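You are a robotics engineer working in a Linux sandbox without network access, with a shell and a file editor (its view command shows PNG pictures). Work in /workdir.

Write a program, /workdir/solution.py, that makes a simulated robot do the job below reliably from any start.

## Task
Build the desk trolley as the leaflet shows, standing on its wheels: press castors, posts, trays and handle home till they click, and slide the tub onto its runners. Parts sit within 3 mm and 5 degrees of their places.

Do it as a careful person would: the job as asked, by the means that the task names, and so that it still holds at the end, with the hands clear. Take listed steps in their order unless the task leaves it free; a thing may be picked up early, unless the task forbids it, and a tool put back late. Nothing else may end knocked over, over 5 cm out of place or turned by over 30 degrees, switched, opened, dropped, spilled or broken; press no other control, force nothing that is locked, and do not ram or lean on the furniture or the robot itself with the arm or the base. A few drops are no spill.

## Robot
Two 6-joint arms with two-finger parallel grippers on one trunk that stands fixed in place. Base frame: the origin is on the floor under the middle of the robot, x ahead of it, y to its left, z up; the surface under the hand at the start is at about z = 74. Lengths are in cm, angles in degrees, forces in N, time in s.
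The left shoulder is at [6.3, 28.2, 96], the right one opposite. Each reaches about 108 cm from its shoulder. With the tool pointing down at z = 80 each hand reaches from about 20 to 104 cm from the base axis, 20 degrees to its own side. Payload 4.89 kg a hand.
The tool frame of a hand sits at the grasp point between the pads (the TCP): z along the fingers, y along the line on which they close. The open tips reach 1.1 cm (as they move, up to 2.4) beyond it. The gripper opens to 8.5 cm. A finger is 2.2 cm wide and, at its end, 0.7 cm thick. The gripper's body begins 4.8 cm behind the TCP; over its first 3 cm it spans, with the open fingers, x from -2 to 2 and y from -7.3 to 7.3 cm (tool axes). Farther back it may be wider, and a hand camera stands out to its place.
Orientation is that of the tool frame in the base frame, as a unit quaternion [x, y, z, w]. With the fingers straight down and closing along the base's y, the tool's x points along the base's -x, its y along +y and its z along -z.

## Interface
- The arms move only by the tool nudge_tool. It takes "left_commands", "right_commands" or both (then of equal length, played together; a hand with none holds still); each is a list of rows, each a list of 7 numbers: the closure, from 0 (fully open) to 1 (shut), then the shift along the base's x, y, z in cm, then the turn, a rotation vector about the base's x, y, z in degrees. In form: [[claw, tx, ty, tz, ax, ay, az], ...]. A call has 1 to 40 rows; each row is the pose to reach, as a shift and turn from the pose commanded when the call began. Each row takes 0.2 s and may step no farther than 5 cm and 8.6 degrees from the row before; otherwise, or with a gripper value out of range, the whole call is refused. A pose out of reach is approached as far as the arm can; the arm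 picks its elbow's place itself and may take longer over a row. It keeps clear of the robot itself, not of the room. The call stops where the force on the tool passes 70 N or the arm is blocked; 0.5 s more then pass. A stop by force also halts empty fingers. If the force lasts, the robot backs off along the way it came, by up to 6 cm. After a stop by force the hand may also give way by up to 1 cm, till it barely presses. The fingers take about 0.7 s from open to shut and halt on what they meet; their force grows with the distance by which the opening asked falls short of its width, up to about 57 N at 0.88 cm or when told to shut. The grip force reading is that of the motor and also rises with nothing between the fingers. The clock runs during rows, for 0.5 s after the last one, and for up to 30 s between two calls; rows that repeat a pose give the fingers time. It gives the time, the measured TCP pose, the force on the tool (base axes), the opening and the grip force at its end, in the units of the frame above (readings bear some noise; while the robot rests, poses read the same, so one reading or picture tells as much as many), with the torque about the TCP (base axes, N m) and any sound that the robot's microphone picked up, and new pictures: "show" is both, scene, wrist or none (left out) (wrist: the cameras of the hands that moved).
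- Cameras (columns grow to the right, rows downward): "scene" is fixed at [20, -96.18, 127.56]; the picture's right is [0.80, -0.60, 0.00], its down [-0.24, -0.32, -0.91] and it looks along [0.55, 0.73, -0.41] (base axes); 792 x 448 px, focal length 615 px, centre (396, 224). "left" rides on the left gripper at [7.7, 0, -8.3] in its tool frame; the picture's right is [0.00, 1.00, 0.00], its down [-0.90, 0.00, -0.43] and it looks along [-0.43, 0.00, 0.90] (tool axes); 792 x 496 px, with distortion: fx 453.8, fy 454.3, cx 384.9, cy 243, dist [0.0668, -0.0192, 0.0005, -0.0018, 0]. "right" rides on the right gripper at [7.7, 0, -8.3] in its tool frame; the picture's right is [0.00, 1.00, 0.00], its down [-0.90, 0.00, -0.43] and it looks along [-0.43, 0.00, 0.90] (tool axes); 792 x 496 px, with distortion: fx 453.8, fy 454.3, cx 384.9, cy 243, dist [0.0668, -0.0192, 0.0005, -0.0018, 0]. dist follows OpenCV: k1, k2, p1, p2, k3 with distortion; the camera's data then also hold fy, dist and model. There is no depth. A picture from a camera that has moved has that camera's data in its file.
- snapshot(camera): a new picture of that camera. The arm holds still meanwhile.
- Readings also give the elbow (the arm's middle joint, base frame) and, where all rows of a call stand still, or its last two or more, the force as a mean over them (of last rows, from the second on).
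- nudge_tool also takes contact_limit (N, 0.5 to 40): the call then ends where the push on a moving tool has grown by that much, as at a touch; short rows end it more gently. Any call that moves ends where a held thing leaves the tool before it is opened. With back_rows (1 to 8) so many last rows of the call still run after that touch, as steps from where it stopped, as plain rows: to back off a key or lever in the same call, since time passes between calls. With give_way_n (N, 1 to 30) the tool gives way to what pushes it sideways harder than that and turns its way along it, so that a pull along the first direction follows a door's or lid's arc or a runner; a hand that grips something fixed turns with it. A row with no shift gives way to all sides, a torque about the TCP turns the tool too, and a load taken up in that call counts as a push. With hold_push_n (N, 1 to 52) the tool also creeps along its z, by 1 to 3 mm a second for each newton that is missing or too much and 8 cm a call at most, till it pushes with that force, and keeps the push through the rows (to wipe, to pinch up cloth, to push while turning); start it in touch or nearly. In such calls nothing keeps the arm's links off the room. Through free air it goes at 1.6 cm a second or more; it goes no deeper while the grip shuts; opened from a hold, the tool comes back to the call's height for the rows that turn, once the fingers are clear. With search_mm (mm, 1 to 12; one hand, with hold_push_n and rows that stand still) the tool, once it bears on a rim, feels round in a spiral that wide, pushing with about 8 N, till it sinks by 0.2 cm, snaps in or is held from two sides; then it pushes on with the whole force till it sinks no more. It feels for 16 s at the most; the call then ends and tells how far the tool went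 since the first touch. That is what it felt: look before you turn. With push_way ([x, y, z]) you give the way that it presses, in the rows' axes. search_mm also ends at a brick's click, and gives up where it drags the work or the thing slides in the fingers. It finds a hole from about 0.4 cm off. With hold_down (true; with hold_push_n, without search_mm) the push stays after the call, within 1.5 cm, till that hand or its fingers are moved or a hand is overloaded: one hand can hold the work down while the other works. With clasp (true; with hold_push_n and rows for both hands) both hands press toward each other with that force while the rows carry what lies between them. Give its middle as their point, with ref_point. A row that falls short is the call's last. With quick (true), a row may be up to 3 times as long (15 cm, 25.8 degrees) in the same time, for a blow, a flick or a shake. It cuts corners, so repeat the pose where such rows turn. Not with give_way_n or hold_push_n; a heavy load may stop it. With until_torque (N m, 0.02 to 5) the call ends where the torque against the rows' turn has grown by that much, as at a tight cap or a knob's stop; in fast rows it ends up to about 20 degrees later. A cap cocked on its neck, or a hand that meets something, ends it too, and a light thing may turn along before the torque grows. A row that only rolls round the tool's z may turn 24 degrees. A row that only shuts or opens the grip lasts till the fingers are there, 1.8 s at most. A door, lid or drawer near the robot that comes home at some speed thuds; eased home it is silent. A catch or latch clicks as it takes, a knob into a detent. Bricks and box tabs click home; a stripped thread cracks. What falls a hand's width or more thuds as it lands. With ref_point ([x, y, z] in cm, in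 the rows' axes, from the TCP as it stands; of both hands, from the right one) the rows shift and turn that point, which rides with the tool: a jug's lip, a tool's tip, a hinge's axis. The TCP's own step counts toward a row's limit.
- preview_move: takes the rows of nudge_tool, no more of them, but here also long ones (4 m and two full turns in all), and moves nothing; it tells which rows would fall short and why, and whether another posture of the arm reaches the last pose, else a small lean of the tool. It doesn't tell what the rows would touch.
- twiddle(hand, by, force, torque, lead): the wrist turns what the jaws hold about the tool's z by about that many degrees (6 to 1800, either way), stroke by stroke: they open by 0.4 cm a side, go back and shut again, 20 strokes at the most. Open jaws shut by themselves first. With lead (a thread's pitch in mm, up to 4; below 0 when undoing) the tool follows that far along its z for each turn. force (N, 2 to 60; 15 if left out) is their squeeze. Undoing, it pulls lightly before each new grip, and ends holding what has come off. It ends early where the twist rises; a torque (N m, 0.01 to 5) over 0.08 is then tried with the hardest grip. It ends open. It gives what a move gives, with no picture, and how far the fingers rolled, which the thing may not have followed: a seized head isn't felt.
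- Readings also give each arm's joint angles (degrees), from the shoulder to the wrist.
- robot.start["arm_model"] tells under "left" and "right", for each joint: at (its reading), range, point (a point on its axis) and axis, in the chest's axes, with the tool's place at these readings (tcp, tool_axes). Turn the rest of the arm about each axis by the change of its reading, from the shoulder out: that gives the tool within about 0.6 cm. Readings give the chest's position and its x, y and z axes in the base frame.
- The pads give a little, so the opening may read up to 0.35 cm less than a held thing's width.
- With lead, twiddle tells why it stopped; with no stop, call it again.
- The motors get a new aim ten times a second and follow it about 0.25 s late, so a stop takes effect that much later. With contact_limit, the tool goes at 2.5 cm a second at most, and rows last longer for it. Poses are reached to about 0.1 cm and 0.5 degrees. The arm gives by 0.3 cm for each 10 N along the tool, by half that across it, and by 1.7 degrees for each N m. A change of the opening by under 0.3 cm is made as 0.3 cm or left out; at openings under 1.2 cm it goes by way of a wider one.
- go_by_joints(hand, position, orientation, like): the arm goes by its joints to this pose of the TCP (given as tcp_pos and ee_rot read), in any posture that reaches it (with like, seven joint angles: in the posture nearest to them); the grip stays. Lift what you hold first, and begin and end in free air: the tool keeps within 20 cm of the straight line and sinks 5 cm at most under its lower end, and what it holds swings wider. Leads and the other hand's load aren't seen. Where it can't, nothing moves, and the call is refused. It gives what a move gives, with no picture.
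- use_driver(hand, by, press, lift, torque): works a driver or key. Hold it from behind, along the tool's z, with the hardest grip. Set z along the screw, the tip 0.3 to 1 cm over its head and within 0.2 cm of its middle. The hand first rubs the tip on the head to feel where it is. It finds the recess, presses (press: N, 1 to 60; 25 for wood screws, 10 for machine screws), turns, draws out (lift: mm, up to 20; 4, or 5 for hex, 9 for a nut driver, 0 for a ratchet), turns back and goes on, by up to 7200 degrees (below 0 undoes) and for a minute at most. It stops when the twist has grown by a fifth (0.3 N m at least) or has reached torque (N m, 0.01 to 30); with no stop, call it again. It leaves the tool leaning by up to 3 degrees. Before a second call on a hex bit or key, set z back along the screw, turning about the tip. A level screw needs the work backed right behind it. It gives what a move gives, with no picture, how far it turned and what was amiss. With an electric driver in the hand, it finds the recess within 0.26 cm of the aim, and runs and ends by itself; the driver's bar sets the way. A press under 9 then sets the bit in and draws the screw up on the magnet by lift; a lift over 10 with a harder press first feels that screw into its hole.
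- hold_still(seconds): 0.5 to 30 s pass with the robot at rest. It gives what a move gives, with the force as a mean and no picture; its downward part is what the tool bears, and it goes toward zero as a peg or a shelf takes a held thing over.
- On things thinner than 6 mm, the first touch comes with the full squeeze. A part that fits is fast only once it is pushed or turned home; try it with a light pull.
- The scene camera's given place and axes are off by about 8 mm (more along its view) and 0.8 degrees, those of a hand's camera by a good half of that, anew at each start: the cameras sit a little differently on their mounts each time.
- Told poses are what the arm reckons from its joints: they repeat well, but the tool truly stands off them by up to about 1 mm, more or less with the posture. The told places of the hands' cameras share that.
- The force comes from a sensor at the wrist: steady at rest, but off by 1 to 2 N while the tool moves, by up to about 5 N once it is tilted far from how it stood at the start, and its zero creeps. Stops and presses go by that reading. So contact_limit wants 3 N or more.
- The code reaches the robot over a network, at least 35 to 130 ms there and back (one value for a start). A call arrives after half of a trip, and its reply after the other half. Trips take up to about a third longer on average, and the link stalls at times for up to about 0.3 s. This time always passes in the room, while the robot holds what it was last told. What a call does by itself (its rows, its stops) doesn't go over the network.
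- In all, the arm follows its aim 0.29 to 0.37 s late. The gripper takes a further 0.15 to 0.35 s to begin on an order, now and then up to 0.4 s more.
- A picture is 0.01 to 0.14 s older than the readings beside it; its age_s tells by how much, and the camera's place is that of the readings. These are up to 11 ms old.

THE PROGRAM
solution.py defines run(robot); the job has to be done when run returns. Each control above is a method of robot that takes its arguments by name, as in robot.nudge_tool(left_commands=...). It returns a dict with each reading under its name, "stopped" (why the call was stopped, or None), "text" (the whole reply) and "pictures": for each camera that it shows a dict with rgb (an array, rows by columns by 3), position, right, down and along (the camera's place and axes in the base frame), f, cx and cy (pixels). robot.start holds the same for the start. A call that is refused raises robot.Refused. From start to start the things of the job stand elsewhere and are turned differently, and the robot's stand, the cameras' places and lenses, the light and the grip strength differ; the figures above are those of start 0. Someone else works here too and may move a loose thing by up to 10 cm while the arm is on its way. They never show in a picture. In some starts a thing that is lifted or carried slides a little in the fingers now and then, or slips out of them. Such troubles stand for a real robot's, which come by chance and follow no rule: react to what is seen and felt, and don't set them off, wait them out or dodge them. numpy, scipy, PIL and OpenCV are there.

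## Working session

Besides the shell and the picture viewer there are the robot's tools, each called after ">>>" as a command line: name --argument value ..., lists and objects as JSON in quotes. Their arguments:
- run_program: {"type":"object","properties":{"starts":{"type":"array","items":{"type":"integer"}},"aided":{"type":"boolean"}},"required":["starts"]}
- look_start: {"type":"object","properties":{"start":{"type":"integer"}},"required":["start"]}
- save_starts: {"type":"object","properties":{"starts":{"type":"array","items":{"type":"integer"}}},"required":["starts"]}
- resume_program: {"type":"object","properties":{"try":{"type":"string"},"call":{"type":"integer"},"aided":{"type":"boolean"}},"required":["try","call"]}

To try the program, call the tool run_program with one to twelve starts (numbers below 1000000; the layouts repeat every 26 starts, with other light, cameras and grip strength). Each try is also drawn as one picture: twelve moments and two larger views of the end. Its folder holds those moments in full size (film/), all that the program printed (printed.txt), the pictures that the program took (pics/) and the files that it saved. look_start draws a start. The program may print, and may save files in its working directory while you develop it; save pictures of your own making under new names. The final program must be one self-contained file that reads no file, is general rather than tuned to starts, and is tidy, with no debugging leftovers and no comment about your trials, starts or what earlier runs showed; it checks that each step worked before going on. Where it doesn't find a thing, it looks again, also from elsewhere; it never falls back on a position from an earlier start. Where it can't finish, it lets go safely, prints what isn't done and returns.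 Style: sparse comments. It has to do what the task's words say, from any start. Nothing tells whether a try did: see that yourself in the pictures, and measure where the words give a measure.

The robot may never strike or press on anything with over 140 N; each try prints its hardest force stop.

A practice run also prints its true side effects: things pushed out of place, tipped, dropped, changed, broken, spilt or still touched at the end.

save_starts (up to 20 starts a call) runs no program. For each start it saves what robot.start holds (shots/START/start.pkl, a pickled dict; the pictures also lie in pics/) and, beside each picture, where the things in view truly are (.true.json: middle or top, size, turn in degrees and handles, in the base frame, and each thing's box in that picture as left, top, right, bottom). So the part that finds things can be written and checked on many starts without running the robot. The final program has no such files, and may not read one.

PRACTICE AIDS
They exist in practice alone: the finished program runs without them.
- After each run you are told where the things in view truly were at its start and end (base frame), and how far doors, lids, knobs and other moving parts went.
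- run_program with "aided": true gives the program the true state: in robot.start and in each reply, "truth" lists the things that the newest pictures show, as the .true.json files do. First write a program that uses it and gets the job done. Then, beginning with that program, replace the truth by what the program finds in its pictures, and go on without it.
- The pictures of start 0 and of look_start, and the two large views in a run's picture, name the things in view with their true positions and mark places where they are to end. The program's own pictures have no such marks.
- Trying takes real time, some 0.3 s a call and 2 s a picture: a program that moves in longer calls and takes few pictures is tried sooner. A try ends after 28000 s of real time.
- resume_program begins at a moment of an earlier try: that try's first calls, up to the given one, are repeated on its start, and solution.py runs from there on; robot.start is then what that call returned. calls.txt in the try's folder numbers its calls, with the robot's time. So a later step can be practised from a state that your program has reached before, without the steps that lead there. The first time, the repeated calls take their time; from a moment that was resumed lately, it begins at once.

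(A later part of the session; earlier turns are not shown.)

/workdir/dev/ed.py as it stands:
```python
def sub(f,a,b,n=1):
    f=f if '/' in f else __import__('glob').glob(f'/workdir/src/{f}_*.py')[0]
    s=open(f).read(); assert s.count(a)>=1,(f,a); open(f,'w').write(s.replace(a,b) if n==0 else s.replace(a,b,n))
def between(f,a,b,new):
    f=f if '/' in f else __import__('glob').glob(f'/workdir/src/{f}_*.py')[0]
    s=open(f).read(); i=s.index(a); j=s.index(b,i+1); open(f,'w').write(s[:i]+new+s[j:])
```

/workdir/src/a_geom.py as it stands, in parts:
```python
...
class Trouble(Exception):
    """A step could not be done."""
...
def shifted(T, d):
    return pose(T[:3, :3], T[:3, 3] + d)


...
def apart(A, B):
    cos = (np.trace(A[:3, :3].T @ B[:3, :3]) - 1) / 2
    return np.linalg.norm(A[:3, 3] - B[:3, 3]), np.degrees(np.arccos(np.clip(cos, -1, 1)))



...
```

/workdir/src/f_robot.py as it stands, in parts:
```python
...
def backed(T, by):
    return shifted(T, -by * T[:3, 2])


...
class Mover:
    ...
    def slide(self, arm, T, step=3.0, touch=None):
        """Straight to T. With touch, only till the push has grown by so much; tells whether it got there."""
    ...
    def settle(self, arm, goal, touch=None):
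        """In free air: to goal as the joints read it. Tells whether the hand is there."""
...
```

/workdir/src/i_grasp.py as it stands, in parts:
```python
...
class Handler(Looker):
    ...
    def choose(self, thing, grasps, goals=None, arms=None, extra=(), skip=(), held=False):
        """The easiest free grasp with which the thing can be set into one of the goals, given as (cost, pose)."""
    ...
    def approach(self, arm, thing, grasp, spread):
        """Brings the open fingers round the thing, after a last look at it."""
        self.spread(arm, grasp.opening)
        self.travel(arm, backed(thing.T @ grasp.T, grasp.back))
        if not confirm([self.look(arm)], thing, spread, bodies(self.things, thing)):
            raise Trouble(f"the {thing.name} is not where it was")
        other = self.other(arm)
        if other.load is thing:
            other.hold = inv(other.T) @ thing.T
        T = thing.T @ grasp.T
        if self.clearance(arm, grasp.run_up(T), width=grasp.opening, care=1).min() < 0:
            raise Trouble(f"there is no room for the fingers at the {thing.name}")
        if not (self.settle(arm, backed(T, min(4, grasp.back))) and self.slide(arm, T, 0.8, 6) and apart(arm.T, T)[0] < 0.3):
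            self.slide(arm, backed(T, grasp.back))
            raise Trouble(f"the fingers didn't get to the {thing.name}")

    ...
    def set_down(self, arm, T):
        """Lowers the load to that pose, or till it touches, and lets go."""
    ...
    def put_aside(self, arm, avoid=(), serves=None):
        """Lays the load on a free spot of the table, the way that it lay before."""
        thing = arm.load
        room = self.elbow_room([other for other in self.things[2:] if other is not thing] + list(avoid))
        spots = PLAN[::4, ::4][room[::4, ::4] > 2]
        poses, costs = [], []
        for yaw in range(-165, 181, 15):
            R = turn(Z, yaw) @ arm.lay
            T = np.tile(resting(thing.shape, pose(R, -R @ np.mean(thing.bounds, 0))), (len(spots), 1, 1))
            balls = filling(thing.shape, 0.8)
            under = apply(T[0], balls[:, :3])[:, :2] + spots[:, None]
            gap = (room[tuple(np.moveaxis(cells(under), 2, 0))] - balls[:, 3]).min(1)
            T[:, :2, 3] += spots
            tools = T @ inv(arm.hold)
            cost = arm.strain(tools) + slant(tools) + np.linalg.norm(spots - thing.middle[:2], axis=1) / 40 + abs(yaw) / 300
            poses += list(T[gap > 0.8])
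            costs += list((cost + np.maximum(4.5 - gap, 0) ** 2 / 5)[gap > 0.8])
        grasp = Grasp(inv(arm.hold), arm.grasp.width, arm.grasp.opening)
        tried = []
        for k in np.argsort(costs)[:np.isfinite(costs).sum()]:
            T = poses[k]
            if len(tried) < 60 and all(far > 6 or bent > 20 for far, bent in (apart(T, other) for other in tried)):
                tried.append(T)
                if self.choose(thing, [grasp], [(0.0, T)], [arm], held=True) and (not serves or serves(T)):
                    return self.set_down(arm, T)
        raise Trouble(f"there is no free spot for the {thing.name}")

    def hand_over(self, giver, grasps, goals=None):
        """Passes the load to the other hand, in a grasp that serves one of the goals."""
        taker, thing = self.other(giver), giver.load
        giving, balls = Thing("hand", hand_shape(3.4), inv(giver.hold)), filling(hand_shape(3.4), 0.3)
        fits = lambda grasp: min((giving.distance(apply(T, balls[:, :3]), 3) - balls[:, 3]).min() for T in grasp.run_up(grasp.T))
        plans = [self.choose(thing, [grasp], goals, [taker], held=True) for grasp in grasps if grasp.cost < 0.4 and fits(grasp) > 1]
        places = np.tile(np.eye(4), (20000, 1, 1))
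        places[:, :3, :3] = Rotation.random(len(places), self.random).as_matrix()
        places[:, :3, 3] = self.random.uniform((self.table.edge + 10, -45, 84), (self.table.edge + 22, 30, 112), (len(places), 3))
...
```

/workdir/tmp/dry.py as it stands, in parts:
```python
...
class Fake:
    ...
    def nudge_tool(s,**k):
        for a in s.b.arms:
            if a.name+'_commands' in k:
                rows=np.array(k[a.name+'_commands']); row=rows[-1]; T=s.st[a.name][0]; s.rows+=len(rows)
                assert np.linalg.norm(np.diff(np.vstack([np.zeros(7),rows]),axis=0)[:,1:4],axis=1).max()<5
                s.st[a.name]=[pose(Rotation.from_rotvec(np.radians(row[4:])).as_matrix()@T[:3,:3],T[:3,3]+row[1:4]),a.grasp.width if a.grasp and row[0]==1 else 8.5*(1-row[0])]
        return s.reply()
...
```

View /workdir/tmp/a.png

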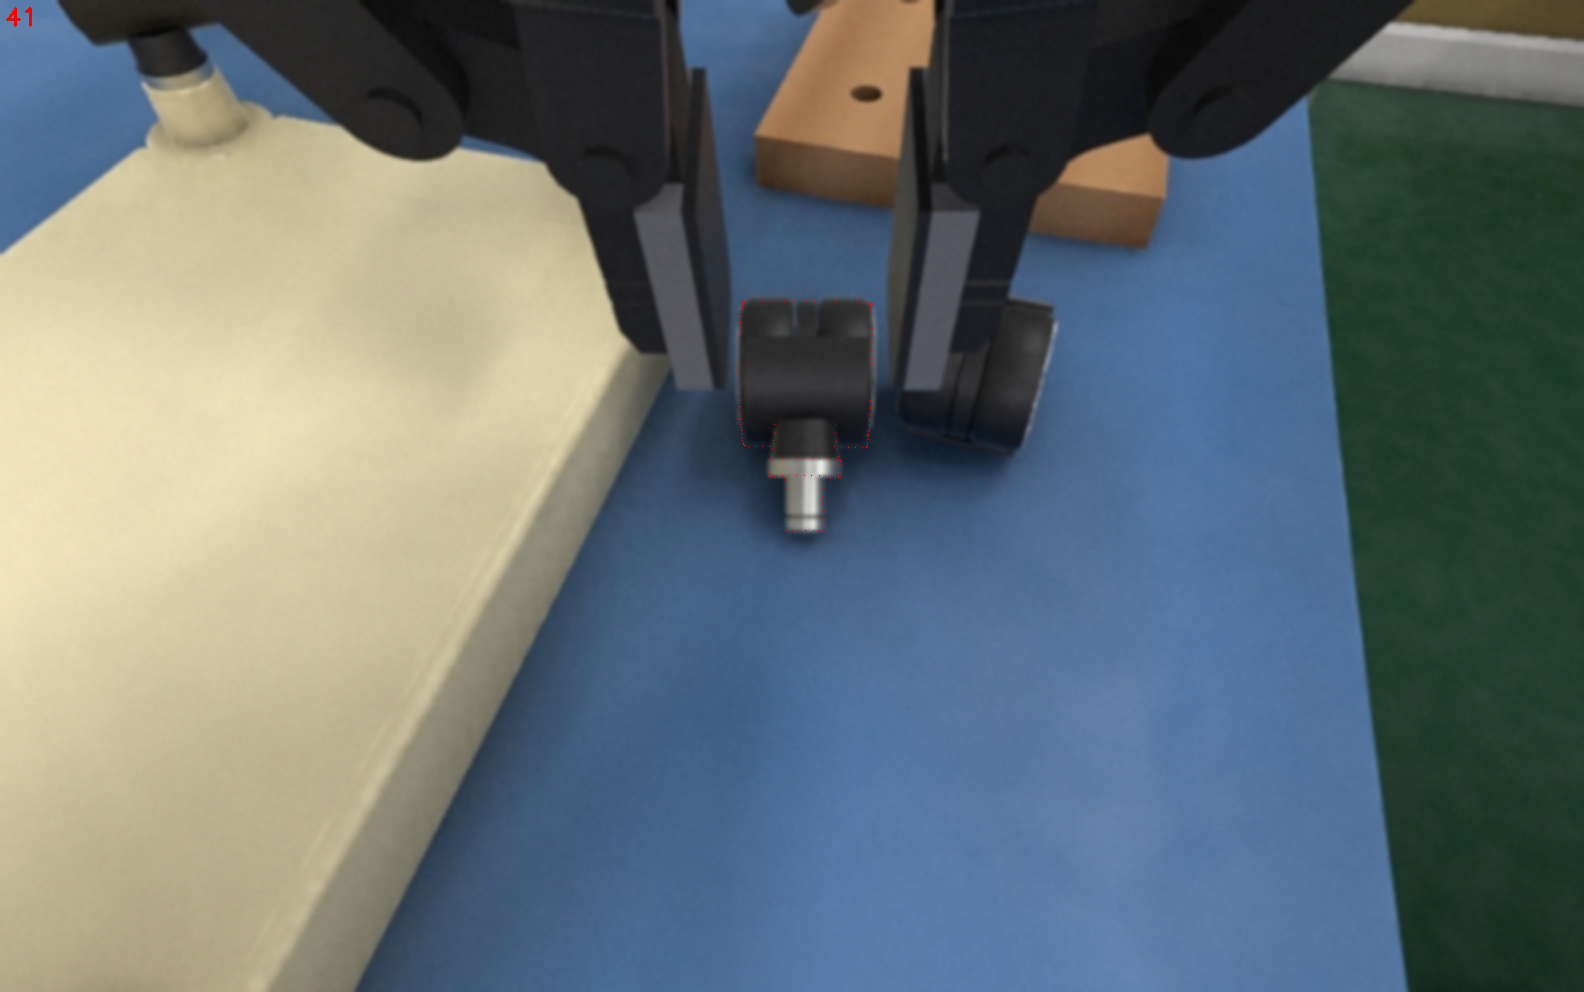

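```bash
cd /workdir; PYTHONPATH=dev python3 - <<'E'
from ed import *
sub('i','''        if not (self.settle(arm, backed(T, min(4, grasp.back))) and self.slide(arm, T, 0.8, 6) and apart(arm.T, T)[0] < 0.3):
            self.slide''','''        if self.settle(arm, backed(T, min(4, grasp.back))):
            self.slide(arm, T, 0.8, 6)
        if apart(arm.T, T)[0] > 0.3:
            self.slide''')
between('i','''        tried = []
        for k in np.argsort(costs)''','''    def hand_over''','''        tried, free = [], []
        for k in np.argsort(costs)[:np.isfinite(costs).sum()]:
            T = poses[k]
            if len(tried) < 60 and all(far > 6 or bent > 20 for far, bent in (apart(T, other) for other in tried)):
                tried.append(T)
                if self.choose(thing, [grasp], [(0.0, shifted(T, 0.4 * Z))], [arm], held=True):
                    free.append(T)
                    if not serves or serves(T):
                        return self.set_down(arm, T)
        if not free:
            raise Trouble(f"there is no free spot for the {thing.name}")
        self.set_down(arm, free[0])

''')
E
sed -n '/def put_aside/,/def hand_over/p' src/i_grasp.py | tail -18; cat dev/ed.py; grep -n -B12 -A14 'slipped' runs/049_start106/log.txt | cut -c1-250 | head -70
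```

```text
            cost = arm.strain(tools) + slant(tools) + np.linalg.norm(spots - thing.middle[:2], axis=1) / 40 + abs(yaw) / 300
            poses += list(T[gap > 0.8])
            costs += list((cost + np.maximum(4.5 - gap, 0) ** 2 / 5)[gap > 0.8])
        grasp = Grasp(inv(arm.hold), arm.grasp.width, arm.grasp.opening)
        tried, free = [], []
        for k in np.argsort(costs)[:np.isfinite(costs).sum()]:
            T = poses[k]
            if len(tried) < 60 and all(far > 6 or bent > 20 for far, bent in (apart(T, other) for other in tried)):
                tried.append(T)
                if self.choose(thing, [grasp], [(0.0, shifted(T, 0.4 * Z))], [arm], held=True):
                    free.append(T)
                    if not serves or serves(T):
                        return self.set_down(arm, T)
        if not free:
            raise Trouble(f"there is no free spot for the {thing.name}")
        self.set_down(arm, free[0])

    def hand_over(self, giver, grasps, goals=None):
def sub(f,a,b,n=1):
    f=f if '/' in f else __import__('glob').glob(f'/workdir/src/{f}_*.py')[0]
    s=open(f).read(); assert s.count(a)>=1,(f,a); open(f,'w').write(s.replace(a,b) if n==0 else s.replace(a,b,n))
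def between(f,a,b,new):
    f=f if '/' in f else __import__('glob').glob(f'/workdir/src/{f}_*.py')[0]
    s=open(f).read(); i=s.index(a); j=s.index(b,i+1); open(f,'w').write(s[:i]+new+s[j:])
142-[581 p100 110s] == step 12 wall 1110
143-[581 p100 110s] mount_post [-9.2  5.7  0. ] 1
144-[581 p100 110s]    inspect -> post(75.37 10.10 75.79 y0.2 t0.0) pics [98, 99] scores [0.73, 0.66]
145-[586 p101 111s] !! approach the post is not where it was pics [100] scores [0.84]
146-[586 p101 111s] recover
147-[612 p113 116s]    take_stock -> base(84.75 -22.85 79.08 y90.1 t0.1) top(95.12 -53.00 75.10 y89.9 t0.0) tub(73.91 -60.91 74.00 y110.6 t0.0) handle(80.72 -6.84 75.50 y109.5 t51.0) 3 3
148-[612 p113 116s] mount_post [-9.2  5.7  0. ] 1
149-[612 p113 116s]    inspect -> post(75.37 10.13 75.79 y0.2 t0.0) pics [105, 106, 112, 102] scores [0.83]
150-[620 p114 116s]    approach -> right post(75.36 10.13 75.76 y0.2 t0.0) G(w2.0 o3.6 c0.17) tool (75.41 10.05 83.10 y120.2 t160.0) pics [113] scores [0.84]
151-[622 p114 116s]    close -> 1.96
152-[625 p114 116s]    STOP row 5 (right hand): the held th [74.62, 2.02, 102.4] [0.5, -1.1, -1.8]
153-[625 p114 116s]    travel right (75.37 10.13 87.11 y120.3 t160.0) -> (79.05 -31.94 102.45 y-90.0 t160.1) [0.63 3.  ] other (46.04 45.96 103.97 y170.0 t170.0)
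154:[625 p114 116s] !! insert the post slipped out of the fingers pics [113] scores [0.84]
155-[625 p114 116s] recover
156-[626 p114 116s]    heard: thud
157-[654 p126 121s]    take_stock -> base(84.75 -22.84 79.05 y90.1 t0.0) top(95.12 -53.00 75.10 y89.9 t0.0) tub(73.92 -60.92 74.00 y110.5 t0.0) handle(80.72 -6.83 75.50 y109.5 t51.0) 3 2
158-[654 p126 121s] mount_post [-9.2  5.7  0. ] 1
159-[654 p126 121s]    inspect -> post(76.25 20.10 75.79 y0.2 t0.0) pics [119, 118, 125, 115] scores [0.81]
160-[662 p127 121s]    approach -> right post(76.30 20.08 75.75 y0.2 t0.1) G(w2.0 o3.6 c0.17) tool (76.34 20.04 83.10 y164.8 t160.3) pics [126] scores [0.84]
161-[664 p127 121s]    close -> 1.96
162-[672 p129 123s]    measure -> post(79.11 -32.03 95.08 y104.9 t0.7) base(84.74 -22.83 79.09 y90.0 t0.0) hold [ 2.49 -0.01  6.92]  pics [127, 128] scores [0.66, 0.74]
163-[676 p129 123s]    dip [-0.03  0.09  0.58] [-0.3  0.   5.7]
164-[676 p129 123s]    insert -> [-0.03  0.09  0.58] [-0.3  0.   5.7] tool (79.06 -31.88 99.74 y-90.0 t160.7)
165-[679 p129 123s]    heard: snap
166-[679 p129 123s]    relax (79.18 -31.91 99.14 y-89.9 t160.6) [ 0.4  1.  13.7] True
167-[682 p129 123s] == step 13 wall 1245
168-[682 p129 123s] mount_post [ 9.2 -5.7  0. ] 1
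```

```bash
cd /workdir; grep -l slipped runs/*/log.txt; grep -h 'slipped' runs/*/log.txt | cut -c1-200; ls runs/049_start106; grep -c . runs/049_start106/calls.txt
```

```text
runs/049_start106/log.txt
[625 p114 116s] !! insert the post slipped out of the fingers pics [113] scores [0.84]
calls.txt
film
film.png
log.txt
pics
pics.pkl
printed.txt
solution.py
states.pkl
843
```

```bash
cd /workdir; for s in 105 106 107 108 110 111 113 114 118 119 123; do echo "--- $s"; awk '/mount_tray/{f=1} /mount_post|mount_handle/{f=0} f' runs/049_start$s/log.txt | grep -vE 'inspect|close|take_stock|== step|heard' | sed -E 's/^\[([0-9]+) p[0-9]+ [0-9]+s\] +/\1 /; s/pics \[[0-9, ]*\] scores//; s/base\([^)]*\)//' | cut -c1-150 | awk '/mount_tray top/{exit} 1'; done | head -150
```

```text
--- 105
439 mount_tray shelf 1
446 approach -> left shelf(95.47 31.53 74.02 y74.6 t0.3) G(w0.6 o3.0 c0.16) tool (89.29 33.66 77.48 y74.9 t170.5)  [0.73]
460 measure -> shelf(83.90 -11.52 92.49 y90.0 t0.0)  hold [0.13 6.48 3.5 ]   [0.66, 0.74]
462 dip [0.01 0.01 0.62] [-0.7 -0.6  0.5]
463 insert -> [-0.01  0.01  0.16] [-0.5  0.1  0.7] tool (77.35 -11.29 92.83 y89.0 t170.5)
463 relax (77.35 -11.29 92.83 y89.0 t170.5) [-0.5  0.1  0.7] False
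473 check_seated -> (0.01 0.03 0.18 y0.0 t0.3)  [0.58, 0.63]
473 poke shelf(83.86 -11.75 89.40 y88.9 t0.4) [0.   0.   0.55]
478 approach -> right shelf(83.88 -11.78 89.35 y89.0 t0.3) G(w0.0 o0.0 c0.00) tool (83.90 -11.73 92.89 y-91.1 t179.9)  [0.73]
486 relax (84.01 -11.73 91.96 y-90.6 t179.7) [-0.5  0.5 30.9] True
--- 106
413 mount_tray shelf 1
420 approach -> left shelf(92.99 21.41 73.97 y78.6 t0.3) G(w0.6 o3.0 c0.61) tool (87.33 26.11 77.58 y78.6 t154.5)  [0.7]
434 measure -> shelf(83.94 -22.77 92.37 y89.7 t0.4)  hold [-1.52  6.52  4.7 ]   [0.62, 0.7]
438 dip [ 0.08 -0.02  0.82] [-0.1 -0.3  3.4]
439 insert -> [ 0.09 -0.02  0.45] [-0.4 -0.3  5.1] tool (77.42 -19.44 93.25 y88.9 t154.5)
439 relax (77.42 -19.44 93.25 y88.9 t154.5) [-0.4 -0.3  5.1] False
450 check_seated -> (-0.02 -0.07 0.56 y-0.6 t2.3)  [0.62, 0.65]
450 poke shelf(84.10 -22.89 89.82 y89.2 t2.3) [0.   0.   0.55]
457 approach -> right shelf(84.10 -22.91 89.72 y89.6 t2.4) G(w0.0 o0.0 c0.00) tool (84.10 -23.08 93.27 y-90.3 t177.6)  [0.7]
469 relax (84.40 -22.94 92.41 y-90.3 t176.8) [-2.1  1.4 56.4] False
471 !! poke the shelf didn't click home  [0.7]
471 recover
499 mount_tray shelf 1
506 approach -> right shelf(84.50 -22.80 89.69 y89.4 t2.4) G(w0.6 o3.0 c0.29) tool (77.90 -22.66 93.14 y-90.6 t177.4)  [0.73]
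518 measure -> shelf(84.49 -22.79 92.63 y-89.8 t0.6)  hold [-0.06 -6.49  3.44]   [0.67, 0.66]
522 dip [0.02 0.01 0.7 ] [-0.7 -0.9  1.3]
523 insert -> [0.04 0.   0.19] [-0.3  0.2  0.1] tool (90.99 -23.02 92.82 y89.8 t174.8)
523 relax (90.99 -23.02 92.82 y89.8 t174.8) [-0.3  0.2  0.1] False
531 check_seated -> (0.03 0.09 0.10 y0.0 t0.2)  [0.64, 0.73]
531 poke shelf(84.49 -22.75 89.33 y-90.3 t0.2) [0.   0.   0.55]
540 approach -> right shelf(84.46 -22.78 89.33 y-90.1 t0.2) G(w0.0 o0.0 c0.00) tool (84.48 -22.76 92.98 y90.2 t179.6)  [0.76]
547 relax (84.59 -22.75 91.95 y90.1 t179.6) [-0.4  0.6 24.7] True
--- 107
413 mount_tray shelf 1
423 approach -> left shelf(91.04 33.81 74.07 y41.4 t0.1) G(w0.6 o3.0 c0.29) tool (86.58 38.57 77.57 y41.5 t175.1)  [0.67]
436 measure -> shelf(78.56 -6.17 92.41 y91.7 t0.7)  hold [-0.12  6.51  3.51]   [0.63, 0.7]
440 dip [-0.04 -0.01  0.71] [0.3 0.7 1.3]
441 insert -> [-0.04 -0.01  0.21] [0.5 0.6 0.6] tool (72.05 -6.71 92.93 y91.6 t175.2)
441 relax (72.05 -6.71 92.93 y91.6 t175.2) [0.5 0.6 0.6] False
449 check_seated -> (0.03 0.03 -0.02 y-0.2 t0.5)  [0.54, 0.65]
449 poke shelf(78.55 -6.33 89.24 y91.3 t0.4) [0.   0.   0.55]
456 approach -> right shelf(78.60 -6.36 89.40 y91.5 t0.4) G(w0.0 o0.0 c0.00) tool (78.67 -6.32 93.06 y-88.5 t179.7)  [0.7]
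465 relax (78.81 -6.26 91.96 y-88.5 t179.4) [-1.   0.3 36.5] True
--- 108
385 mount_tray shelf 1
393 approach -> left shelf(84.34 31.85 74.03 y37.9 t0.1) G(w0.6 o3.0 c0.29) tool (80.46 37.11 77.56 y-142.3 t174.9)  [0.67]
408 measure -> shelf(73.51 -1.70 92.62 y91.6 t0.2)  hold [-0.11 -6.53  3.54]   [0.6, 0.72]
412 dip [-0.05  0.07  0.62] [ 0.2 -0.3  0.5]
413 insert -> [-0.04  0.07  0.18] [0.6 0.  0.8] tool (67.11 -1.85 92.90 y-88.4 t174.7)
413 relax (67.11 -1.85 92.90 y-88.4 t174.7) [0.6 0.  0.8] False
421 check_seated -> (-0.01 -0.02 0.20 y-0.1 t0.2)  [0.6, 0.71]
421 poke shelf(73.71 -1.90 89.42 y91.4 t0.3) [0.   0.   0.55]
429 approach -> left shelf(73.60 -1.75 89.36 y91.6 t0.2) G(w0.0 o0.0 c0.00) tool (73.61 -1.70 92.99 y-88.4 t179.7)  [0.75]
438 relax (73.78 -1.80 92.01 y-87.9 t179.0) [-0.9  1.8 36.5] True
--- 110
466 mount_tray shelf 1
476 approach -> left shelf(96.54 29.42 74.09 y153.2 t0.3) G(w0.6 o3.0 c0.29) tool (93.41 23.75 77.61 y-26.7 t174.9)  [0.69]
489 measure -> shelf(83.43 -7.68 92.44 y91.0 t0.5)  hold [-0.12 -6.48  3.6 ]   [0.71, 0.66]
493 dip [0.01 0.07 0.98] [-0.2 -0.2  6.1]
494 dip [0.01 0.06 1.01] [ 0.  -0.1  6.3]
495 dip [0.02 0.03 0.96] [ 0.3 -0.3  5.2]
496 dip [-0.01  0.02  0.97] [0.5 0.2 5.4]
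497 dip [0.03 0.08 0.9 ] [-0.8 -0.2  4. ]
498 insert -> [0.08 0.02 0.44] [0.1 0.4 5. ] tool (77.10 -7.83 93.17 y-89.3 t174.7)
498 relax (77.10 -7.83 93.17 y-89.3 t174.7) [0.1 0.4 5. ] False
508 check_seated -> (0.04 -0.19 0.60 y-1.1 t4.2)  [0.52, 0.61]
508 poke shelf(83.80 -7.78 89.80 y90.4 t4.1) [0.   0.   0.55]
515 approach -> right shelf(83.70 -7.86 89.77 y90.7 t4.1) G(w0.0 o0.0 c0.00) tool (83.43 -7.91 93.35 y-89.3 t175.8)  [0.66]
527 relax (83.62 -7.82 92.47 y-89.1 t174.0) [-1.4  0.2 54.4] False
529 !! poke the shelf didn't click home  [0.66]
529 recover
557 mount_tray shelf 1
564 approach -> left shelf(84.10 -7.79 89.79 y90.4 t4.0) G(w0.6 o3.0 c0.29) tool (77.33 -7.64 92.79 y-89.5 t174.0)  [0.56]
575 measure -> shelf(83.75 -7.46 92.43 y92.3 t0.2)  hold [-0.21 -6.51  3.49]   [0.61, 0.67]
579 dip [-0.02  0.03  0.94] [0.6 0.2 4.3]
580 dip [-0.01  0.02  0.96] [0.6 0.8 5.2]
581 dip [-0.03  0.05  0.77] [0.1 0.3 2.3]
582 insert -> [0.1 0.  0.2] [0.6 0.2 0.2] tool (77.48 -7.79 92.84 y-88.1 t174.9)
582 relax (77.48 -7.79 92.84 y-88.1 t174.9) [0.6 0.2 0.2] False
590 check_seated -> (0.03 -0.05 0.13 y-0.0 t0.2)  [0.53, 0.59]
590 poke shelf(84.02 -7.73 89.34 y92.2 t0.3) [0.   0.   0.55]
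597 approach -> right shelf(83.89 -7.70 89.31 y92.3 t0.3) G(w0.0 o0.0 c0.00) tool (83.84 -7.68 92.87 y-87.6 t179.3)  [0.68]
606 relax (84.06 -7.68 91.96 y-87.6 t179.5) [-1.3 -1.4 37. ] True
--- 111
533 mount_tray shelf 1
541 approach -> left shelf(99.15 21.79 73.99 y174.9 t0.3) G(w0.6 o3.0 c0.16) tool (99.46 28.33 77.47 y174.5 t170.2)  [0.69]
555 measure -> shelf(78.26 -7.36 92.19 y-89.8 t0.5)  hold [ 0.26 -6.5   3.77]   [0.82, 0.7]
559 dip [0.02 0.   0.58] [ 0.2 -0.4  0.6]
560 insert -> [ 0.05 -0.07  0.18] [-0.2 -0.1  2. ] tool (71.81 -8.07 93.12 y-89.3 t170.2)
560 relax (71.81 -8.07 93.12 y-89.3 t170.2) [-0.2 -0.1  2. ] False
568 check_seated -> (-0.01 0.07 0.12 y0.3 t0.4)  [0.54, 0.62]
568 poke shelf(78.31 -7.56 89.35 y-89.3 t0.3) [0.   0.   0.55]
575 approach -> right shelf(78.27 -7.55 89.34 y-89.2 t0.3) G(w0.0 o0.0 c0.00) tool (78.27 -7.47 92.98 y90.6 t179.4)  [0.56]
583 relax (78.39 -7.37 91.95 y90.6 t179.7) [-1.8 -0.1 31.8] True
--- 113
439 mount_tray shelf 1
447 approach -> left shelf(82.86 29.49 73.98 y108.4 t0.2) G(w0.6 o3.0 c0.29) tool (76.66 27.64 77.55 y-71.8 t175.0)  [0.74]
464 measure -> shelf(73.79 -6.81 92.18 y89.2 t1.4)  hold [-0.14 -6.46  3.85]   [0.62, 0.72]
468 dip [-0.06 -0.02  0.65] [ 0.2 -0.1 -0.3]
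469 insert -> [-0.02 -0.02  0.22] [-0.1 -0.3  1.1] tool (67.30 -6.69 93.16 y-90.6 t175.1)
469 relax (67.30 -6.69 93.16 y-90.6 t175.1) [-0.1 -0.3  1.1] False
477 check_seated -> (-0.02 0.05 0.22 y-0.0 t0.4)  [0.58, 0.69]
477 poke shelf(73.76 -6.95 89.38 y89.4 t0.3) [0.   0.   0.55]
485 approach -> left shelf(73.74 -6.94 89.29 y89.4 t0.2) G(w0.0 o0.0 c0.00) tool (73.78 -7.02 92.90 y-90.7 t179.3)  [0.72]
492 relax (73.90 -7.14 91.94 y-90.6 t179.6) [-0.6 -0.1 25.4] True
--- 114
414 mount_tray shelf 1
422 approach -> left shelf(101.35 35.88 74.03 y137.8 t0.4) G(w0.6 o3.0 c0.29) tool (96.80 31.27 77.51 y-42.4 t174.5)  [0.75]
437 measure -> shelf(84.23 -5.63 92.53 y89.9 t0.2)  hold [-0.23 -6.54  3.46]   [0.62, 0.69]
441 dip [ 0.04 -0.04  0.69] [-0.6  0.5  2.1]
442 insert -> [ 0.04 -0.05  0.18] [ 0.1 -0.3  2.5] tool (77.85 -5.71 92.85 y-89.8 t174.3)
442 relax (77.85 -5.71 92.85 y-89.8 t174.3) [ 0.1 -0.3  2.5] False
449 check_seated -> (0.04 -0.15 0.14 y-1.6 t0.4)  [0.52, 0.49]
449 poke shelf(84.51 -5.81 89.36 y90.1 t0.4) [0.   0.   0.55]
456 approach -> right shelf(84.50 -5.85 89.37 y90.2 t0.2) G(w0.0 o0.0 c0.00) tool (84.48 -5.86 93.07 y-89.8 t179.7)  [0.73]
470 relax (84.54 -5.88 92.10 y-90.0 t179.4) [-0.1  0.3 19.2] False
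472 !! poke the shelf didn't click home  [0.73]
472 recover
476 SHORT right (84.54 -5.88 98.10 y-90.0 t179.4) -> (71.63 -7.00 109.81 y-165.8 t163.6) at (71.59 -7.01 109.08 y-165.5 t163.8) other (45.99 45.95 103
501 mount_tray shelf 1
509 approach -> right shelf(84.41 -5.72 89.34 y90.3 t0.2) G(w0.6 o3.0 c0.29) tool (77.91 -5.93 92.85 y90.3 t174.6)  [0.75]
519 measure -> shelf(84.47 -5.92 92.66 y90.3 t0.3)  hold [-0.14  6.56  3.43]   [0.78, 0.67]
523 dip [0.02 0.07 0.69] [0.2 0.  0.5]
524 insert -> [0.03 0.05 0.2 ] [0.5 0.1 0.4] tool (77.90 -5.96 92.86 y90.8 t175.1)
524 relax (77.90 -5.96 92.86 y90.8 t175.1) [0.5 0.1 0.4] False
534 check_seated -> (-0.04 -0.04 0.21 y-0.3 t0.2)  [0.58, 0.54]
534 poke shelf(84.44 -5.90 89.37 y90.6 t0.2) [0.   0.   0.55]
541 approach -> right shelf(84.51 -5.85 89.38 y90.7 t0.1) G(w0.0 o0.0 c0.00) tool (84.55 -5.81 93.01 y-89.4 t179.7)  [0.72]
549 relax (84.64 -5.81 92.00 y-89.4 t179.4) [-0.7 -0.3 29.1] True
--- 118
450 mount_tray shelf 1
457 approach -> left shelf(101.55 19.19 74.00 y142.4 t0.2) G(w0.6 o3.0 c0.33) tool (95.32 15.72 77.51 y142.7 t169.9)  [0.71]
471 measure -> shelf(83.27 -16.07 92.46 y89.2 t0.7)  hold [-2.2   6.53  4.06]   [0.6, 0.7]
475 dip [ 0.01 -0.03  0.66] [ 0.  -0.5  0.1]
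476 insert -> [ 0.02 -0.02  0.17] [ 0.  -0.3  0.4] tool (76.80 -13.02 92.87 y89.0 t169.8)
476 relax (76.80 -13.02 92.87 y89.0 t169.8) [ 0.  -0.3  0.4] False
486 check_seated -> (-0.33 -0.03 0.17 y0.2 t0.5)  [0.54, 0.54]
486 poke shelf(83.09 -16.07 89.45 y88.7 t0.6) [0.   0.   0.55]
493 approach -> right shelf(83.23 -16.04 89.38 y88.8 t0.6) G(w0.0 o0.0 c0.00) tool (83.30 -16.06 92.93 y-91.1 t178.9)  [0.71]
501 relax (83.39 -15.97 91.91 y-91.1 t179.6) [-0.4 -0.6 31.3] True
--- 119
489 mount_tray shelf 1
495 approach -> left shelf(96.58 29.07 74.01 y53.1 t0.3) G(w0.6 o3.0 c0.29) tool (91.51 33.13 77.52 y-126.9 t174.8)  [0.68]
510 measure -> shelf(78.88 -11.27 92.54 y89.9 t0.5)  hold [-0.2  -6.52  3.53]   [0.68, 0.69]
514 dip [-0.01  0.02  0.68] [-0.2 -0.1  0.5]
515 insert -> [-0.03  0.03  0.22] [ 0.6 -0.4  0.2] tool (72.17 -11.26 92.94 y-89.8 t175.0)
515 relax (72.17 -11.26 92.94 y-89.8 t175.0) [ 0.6 -0.4  0.2] False
523 check_seated -> (0.05 -0.00 0.21 y-0.0 t0.3)  [0.58, 0.64]
```

```bash
cd /workdir; awk -F'[][ ]' '$2>=449 && $2<=480' runs/049_start114/log.txt | cut -c1-260 | grep -v take_stock; sed -n 456,478p runs/049_start114/calls.txt | tr '\n' ';'; echo; grep -hE 'SHORT|TEXT' runs/049*/log.txt | cut -c1-230
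```

```text
[449 p79 104s]    check_seated -> (0.04 -0.15 0.14 y-1.6 t0.4) pics [77, 78] scores [0.52, 0.49]
[449 p79 104s] poke shelf(84.51 -5.81 89.36 y90.1 t0.4) [0.   0.   0.55]
[456 p80 104s]    approach -> right shelf(84.50 -5.85 89.37 y90.2 t0.2) G(w0.0 o0.0 c0.00) tool (84.48 -5.86 93.07 y-89.8 t179.7) pics [79] scores [0.73]
[470 p80 104s]    relax (84.54 -5.88 92.10 y-90.0 t179.4) [-0.1  0.3 19.2] False
[472 p80 104s] !! poke the shelf didn't click home pics [79] scores [0.73]
[472 p80 104s] recover
[476 p80 104s]    SHORT right (84.54 -5.88 98.10 y-90.0 t179.4) -> (71.63 -7.00 109.81 y-165.8 t163.6) at (71.59 -7.01 109.08 y-165.5 t163.8) other (45.99 45.95 103.98 y170.0 t170.0)
456 841.0 s nudge_tool;457 842.2 s nudge_tool;458 843.3 s nudge_tool;459 844.4 s nudge_tool;460 845.5 s nudge_tool;461 846.7 s nudge_tool;462 847.8 s nudge_tool;463 848.7 s nudge_tool;464 849.7 s nudge_tool;465 850.6 s nudge_tool;466 851.5 s nudge_tool;467 852.5 s nudge_tool;468 853.4 s nudge_tool;469 854.3 s nudge_tool;470 855.3 s nudge_tool;471 856.4 s nudge_tool;472 857.7 s nudge_tool;473 861.5 s nudge_tool;474 863.8 s nudge_tool;475 867.2 s nudge_tool;476 868.2 s hold_still;477 868.3 s snapshot;478 870.5 s nudge_tool;
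[322 p78 119s]    SHORT left (84.03 0.25 81.31 y-42.7 t97.2) -> (46.00 46.00 104.00 y170.0 t170.0) at (45.55 46.38 103.68 y167.7 t169.6) other (45.92 -45.85 104.09 y-169.9 t170.0)
[476 p80 104s]    SHORT right (84.54 -5.88 98.10 y-90.0 t179.4) -> (71.63 -7.00 109.81 y-165.8 t163.6) at (71.59 -7.01 109.08 y-165.5 t163.8) other (45.99 45.95 103.98 y170.0 t170.0)
[638 p99 122s]    SHORT left (76.07 -8.56 105.08 y-135.8 t157.5) -> (46.00 46.00 104.00 y170.0 t170.0) at (45.93 45.98 103.33 y169.9 t170.6) other (66.99 -6.04 103.98 y175.9 t125.6)
```

```bash
cd /workdir; cat > solution.py <<'E'
def run(robot):
    for k in range(14):
        r=robot.nudge_tool(right_commands=[[1,0,0,-0.35,0,0,0]]*2)
        lines=[l[:220] for l in r['text'].split('\n') if not l.startswith(('left_','right_','chest','t:'))]
        print(r['t'],r['right_tcp_pos'],r['right_ft_force'],r['right_joint angles'][3],r['stopped'],lines)
E
```

```text
(no output)
```

>>> resume_program --try "049_start114" --call 456

```text
start 114: the program ran to its end; ended at 855 s after 14 calls; force stops 0; side effects: dt shelf is still touched; picture: runs/055_start114/film.png
truly, at the start (base frame, cm): desk trolley base middle [86.5, -6.5, 75.3], turned -90.0 degrees; small hanging tub middle [81.7, -48.5, 75.8], turned -90.0 degrees; small castor middle [87.4, -25.9, 74.7], turned -66.0 degrees; small castor middle [69.5, -3.3, 74.7], turned -34.0 degrees; small castor middle [90.9, -21.0, 74.6], turned 65.0 degrees; short post middle [71.1, 39.0, 79.5], turned -98.0 degrees; short post middle [70.3, 34.0, 79.5], turned -98.0 degrees; short post middle [69.6, 29.1, 79.5], turned -98.0 degrees; short post middle [68.9, 24.1, 79.5], turned -98.0 degrees; desk trolley shelf middle [101.3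, 36.0, 75.3], turned -42.0 degrees; desk trolley top middle [107.9, -40.6, 75.8], turned -175.0 degrees; small push handle middle [87.7, 10.2, 78.3], turned -106.0 degrees; short post middle [76.4, 38.2, 79.5], turned -98.0 degrees; short post middle [75.7, 33.2, 79.5], turned -98.0 degrees; short post middle [75.0, 28.3, 79.5], turned -98.0 degrees; short post middle [74.3, 23.4, 79.5], turned -98.0 degrees
truly, at the end (base frame, cm): desk trolley base middle [84.5, -5.8, 80.4], turned -90.0 degrees; small hanging tub middle [81.7, -48.5, 75.8], turned -90.0 degrees; short post middle [71.1, 39.0, 79.5], turned -98.0 degrees; short post middle [90.1, 3.5, 85.3], turned -83.0 degrees; short post middle [78.7, 3.4, 85.3], turned -52.0 degrees; short post middle [78.9, -15.0, 85.3], turned 7.0 degrees; desk trolley shelf middle [84.5, -5.8, 90.6], turned -90.0 degrees; desk trolley top middle [107.9, -40.6, 75.8], turned -175.0 degrees; small push handle middle [87.7, 10.2, 78.3], turned -106.0 degrees; short post middle [76.4, 38.2, 79.5], turned -98.0 degrees; short post middle [75.7, 33.3, 79.5], turned -98.0 degrees; short post middle [75.0, 28.3, 79.5], turned -98.0 degrees; short post middle [90.2, -15.0, 85.4], turned 97.0 degrees; small castor hood middle [78.2, 2.9, 76.2], turned to -88.4 degrees (shut 0.0, open 360.0); small castor hood middle [90.3, -15.7, 76.2], turned to 41.4 degrees (shut 0.0, open 360.0); small castor hood middle [78.2, -15.4, 76.2], turned to 11.6 degrees (shut 0.0, open 360.0)
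truly, parts that move: small castor hood turns from 0 (shut) to 360 (open) degrees: -88.4 at the start, -88.4 to -88.4 on the way, -88.4 at the end; small castor hood turns from 0 (shut) to 360 (open) degrees: 41.4 at the start, 41.4 to 41.4 on the way, 41.4 at the end; small castor hood turns from 0 (shut) to 360 (open) degrees: 11.6 at the start, 11.6 to 11.6 on the way, 11.6 at the end
.13] [-0.4, -0.2, 9.3] 34.8 None ["right joints allow a turn about the tool's z of: [250.0, -100.0]"]
846.6 [84.51, -5.8, 92.12] [-0.7, -0.1, 14.2] 34.9 None ["right joints allow a turn about the tool's z of: [250.0, -100.0]"]
847.8 [84.53, -5.82, 92.11] [-0.4, 0.6, 20.1] 35.1 None ["right joints allow a turn about the tool's z of: [250.0, -100.0]"]
848.7 [84.53, -5.83, 92.11] [-0.4, 0.5, 19.7] 35.1 None ['right hand out of reach, approached as far as the arm can: row 1 (row 1: the arm would meet the other arm; short by 0.3 cm and 0.0 degrees)', "right joints allow a turn about the tool's z of: [250.0, -100.0]"]
849.6 [84.53, -5.83, 92.11] [-0.3, 0.1, 19.8] 35.1 None ['right hand out of reach, approached as far as the arm can: row 1 (row 1: the arm would meet the other arm; short by 0.3 cm and 0.0 degrees)', "right joints allow a turn about the tool's z of: [250.0, -100.0]"]
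850.6 [84.53, -5.83, 92.11] [-0.5, -0.1, 19.9] 35.1 None ['right hand out of reach, approached as far as the arm can: row 1 (row 1: the arm would meet the other arm; short by 0.3 cm and 0.0 degrees)', "right joints allow a turn about the tool's z of: [250.0, -100.0]"]
851.5 [84.53, -5.84, 92.11] [-0.5, -0.2, 20.1] 35.1 None ['right hand out of reach, approached as far as the arm can: row 1 (row 1: the arm would meet the other arm; short by 0.3 cm and 0.0 degrees)', "right joints allow a turn about the tool's z of: [250.0, -100.0]"]
852.4 [84.53, -5.84, 92.11] [-0.4, -0.1, 20.1] 35.1 None ['right hand out of reach, approached as far as the arm can: row 1 (row 1: the arm would meet the other arm; short by 0.3 cm and 0.0 degrees)', "right joints allow a turn about the tool's z of: [250.0, -100.0]"]
853.3 [84.53, -5.84, 92.11] [-0.3, -0.1, 19.9] 35.1 None ['right hand out of reach, approached as far as the arm can: row 1 (row 1: the arm would meet the other arm; short by 0.3 cm and 0.0 degrees)', "right joints allow a turn about the tool's z of: [250.0, -100.0]"]
854.3 [84.55, -5.86, 92.09] [-0.1, 0.0, 19.9] 35.1 None ['right hand out of reach, approached as far as the arm can: row 1 (row 1: the arm would meet the other arm; short by 0.3 cm and 0.0 degrees)', "right joints allow a turn about the tool's z of: [250.0, -100.0]"]
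855.2 [84.55, -5.86, 92.09] [-0.3, 0.0, 19.9] 35.1 None ['right hand out of reach, approached as far as the arm can: row 1 (row 1: the arm would meet the other arm; short by 0.3 cm and 0.0 degrees)', "right joints allow a turn about the tool's z of: [250.0, -100.0]"]
```

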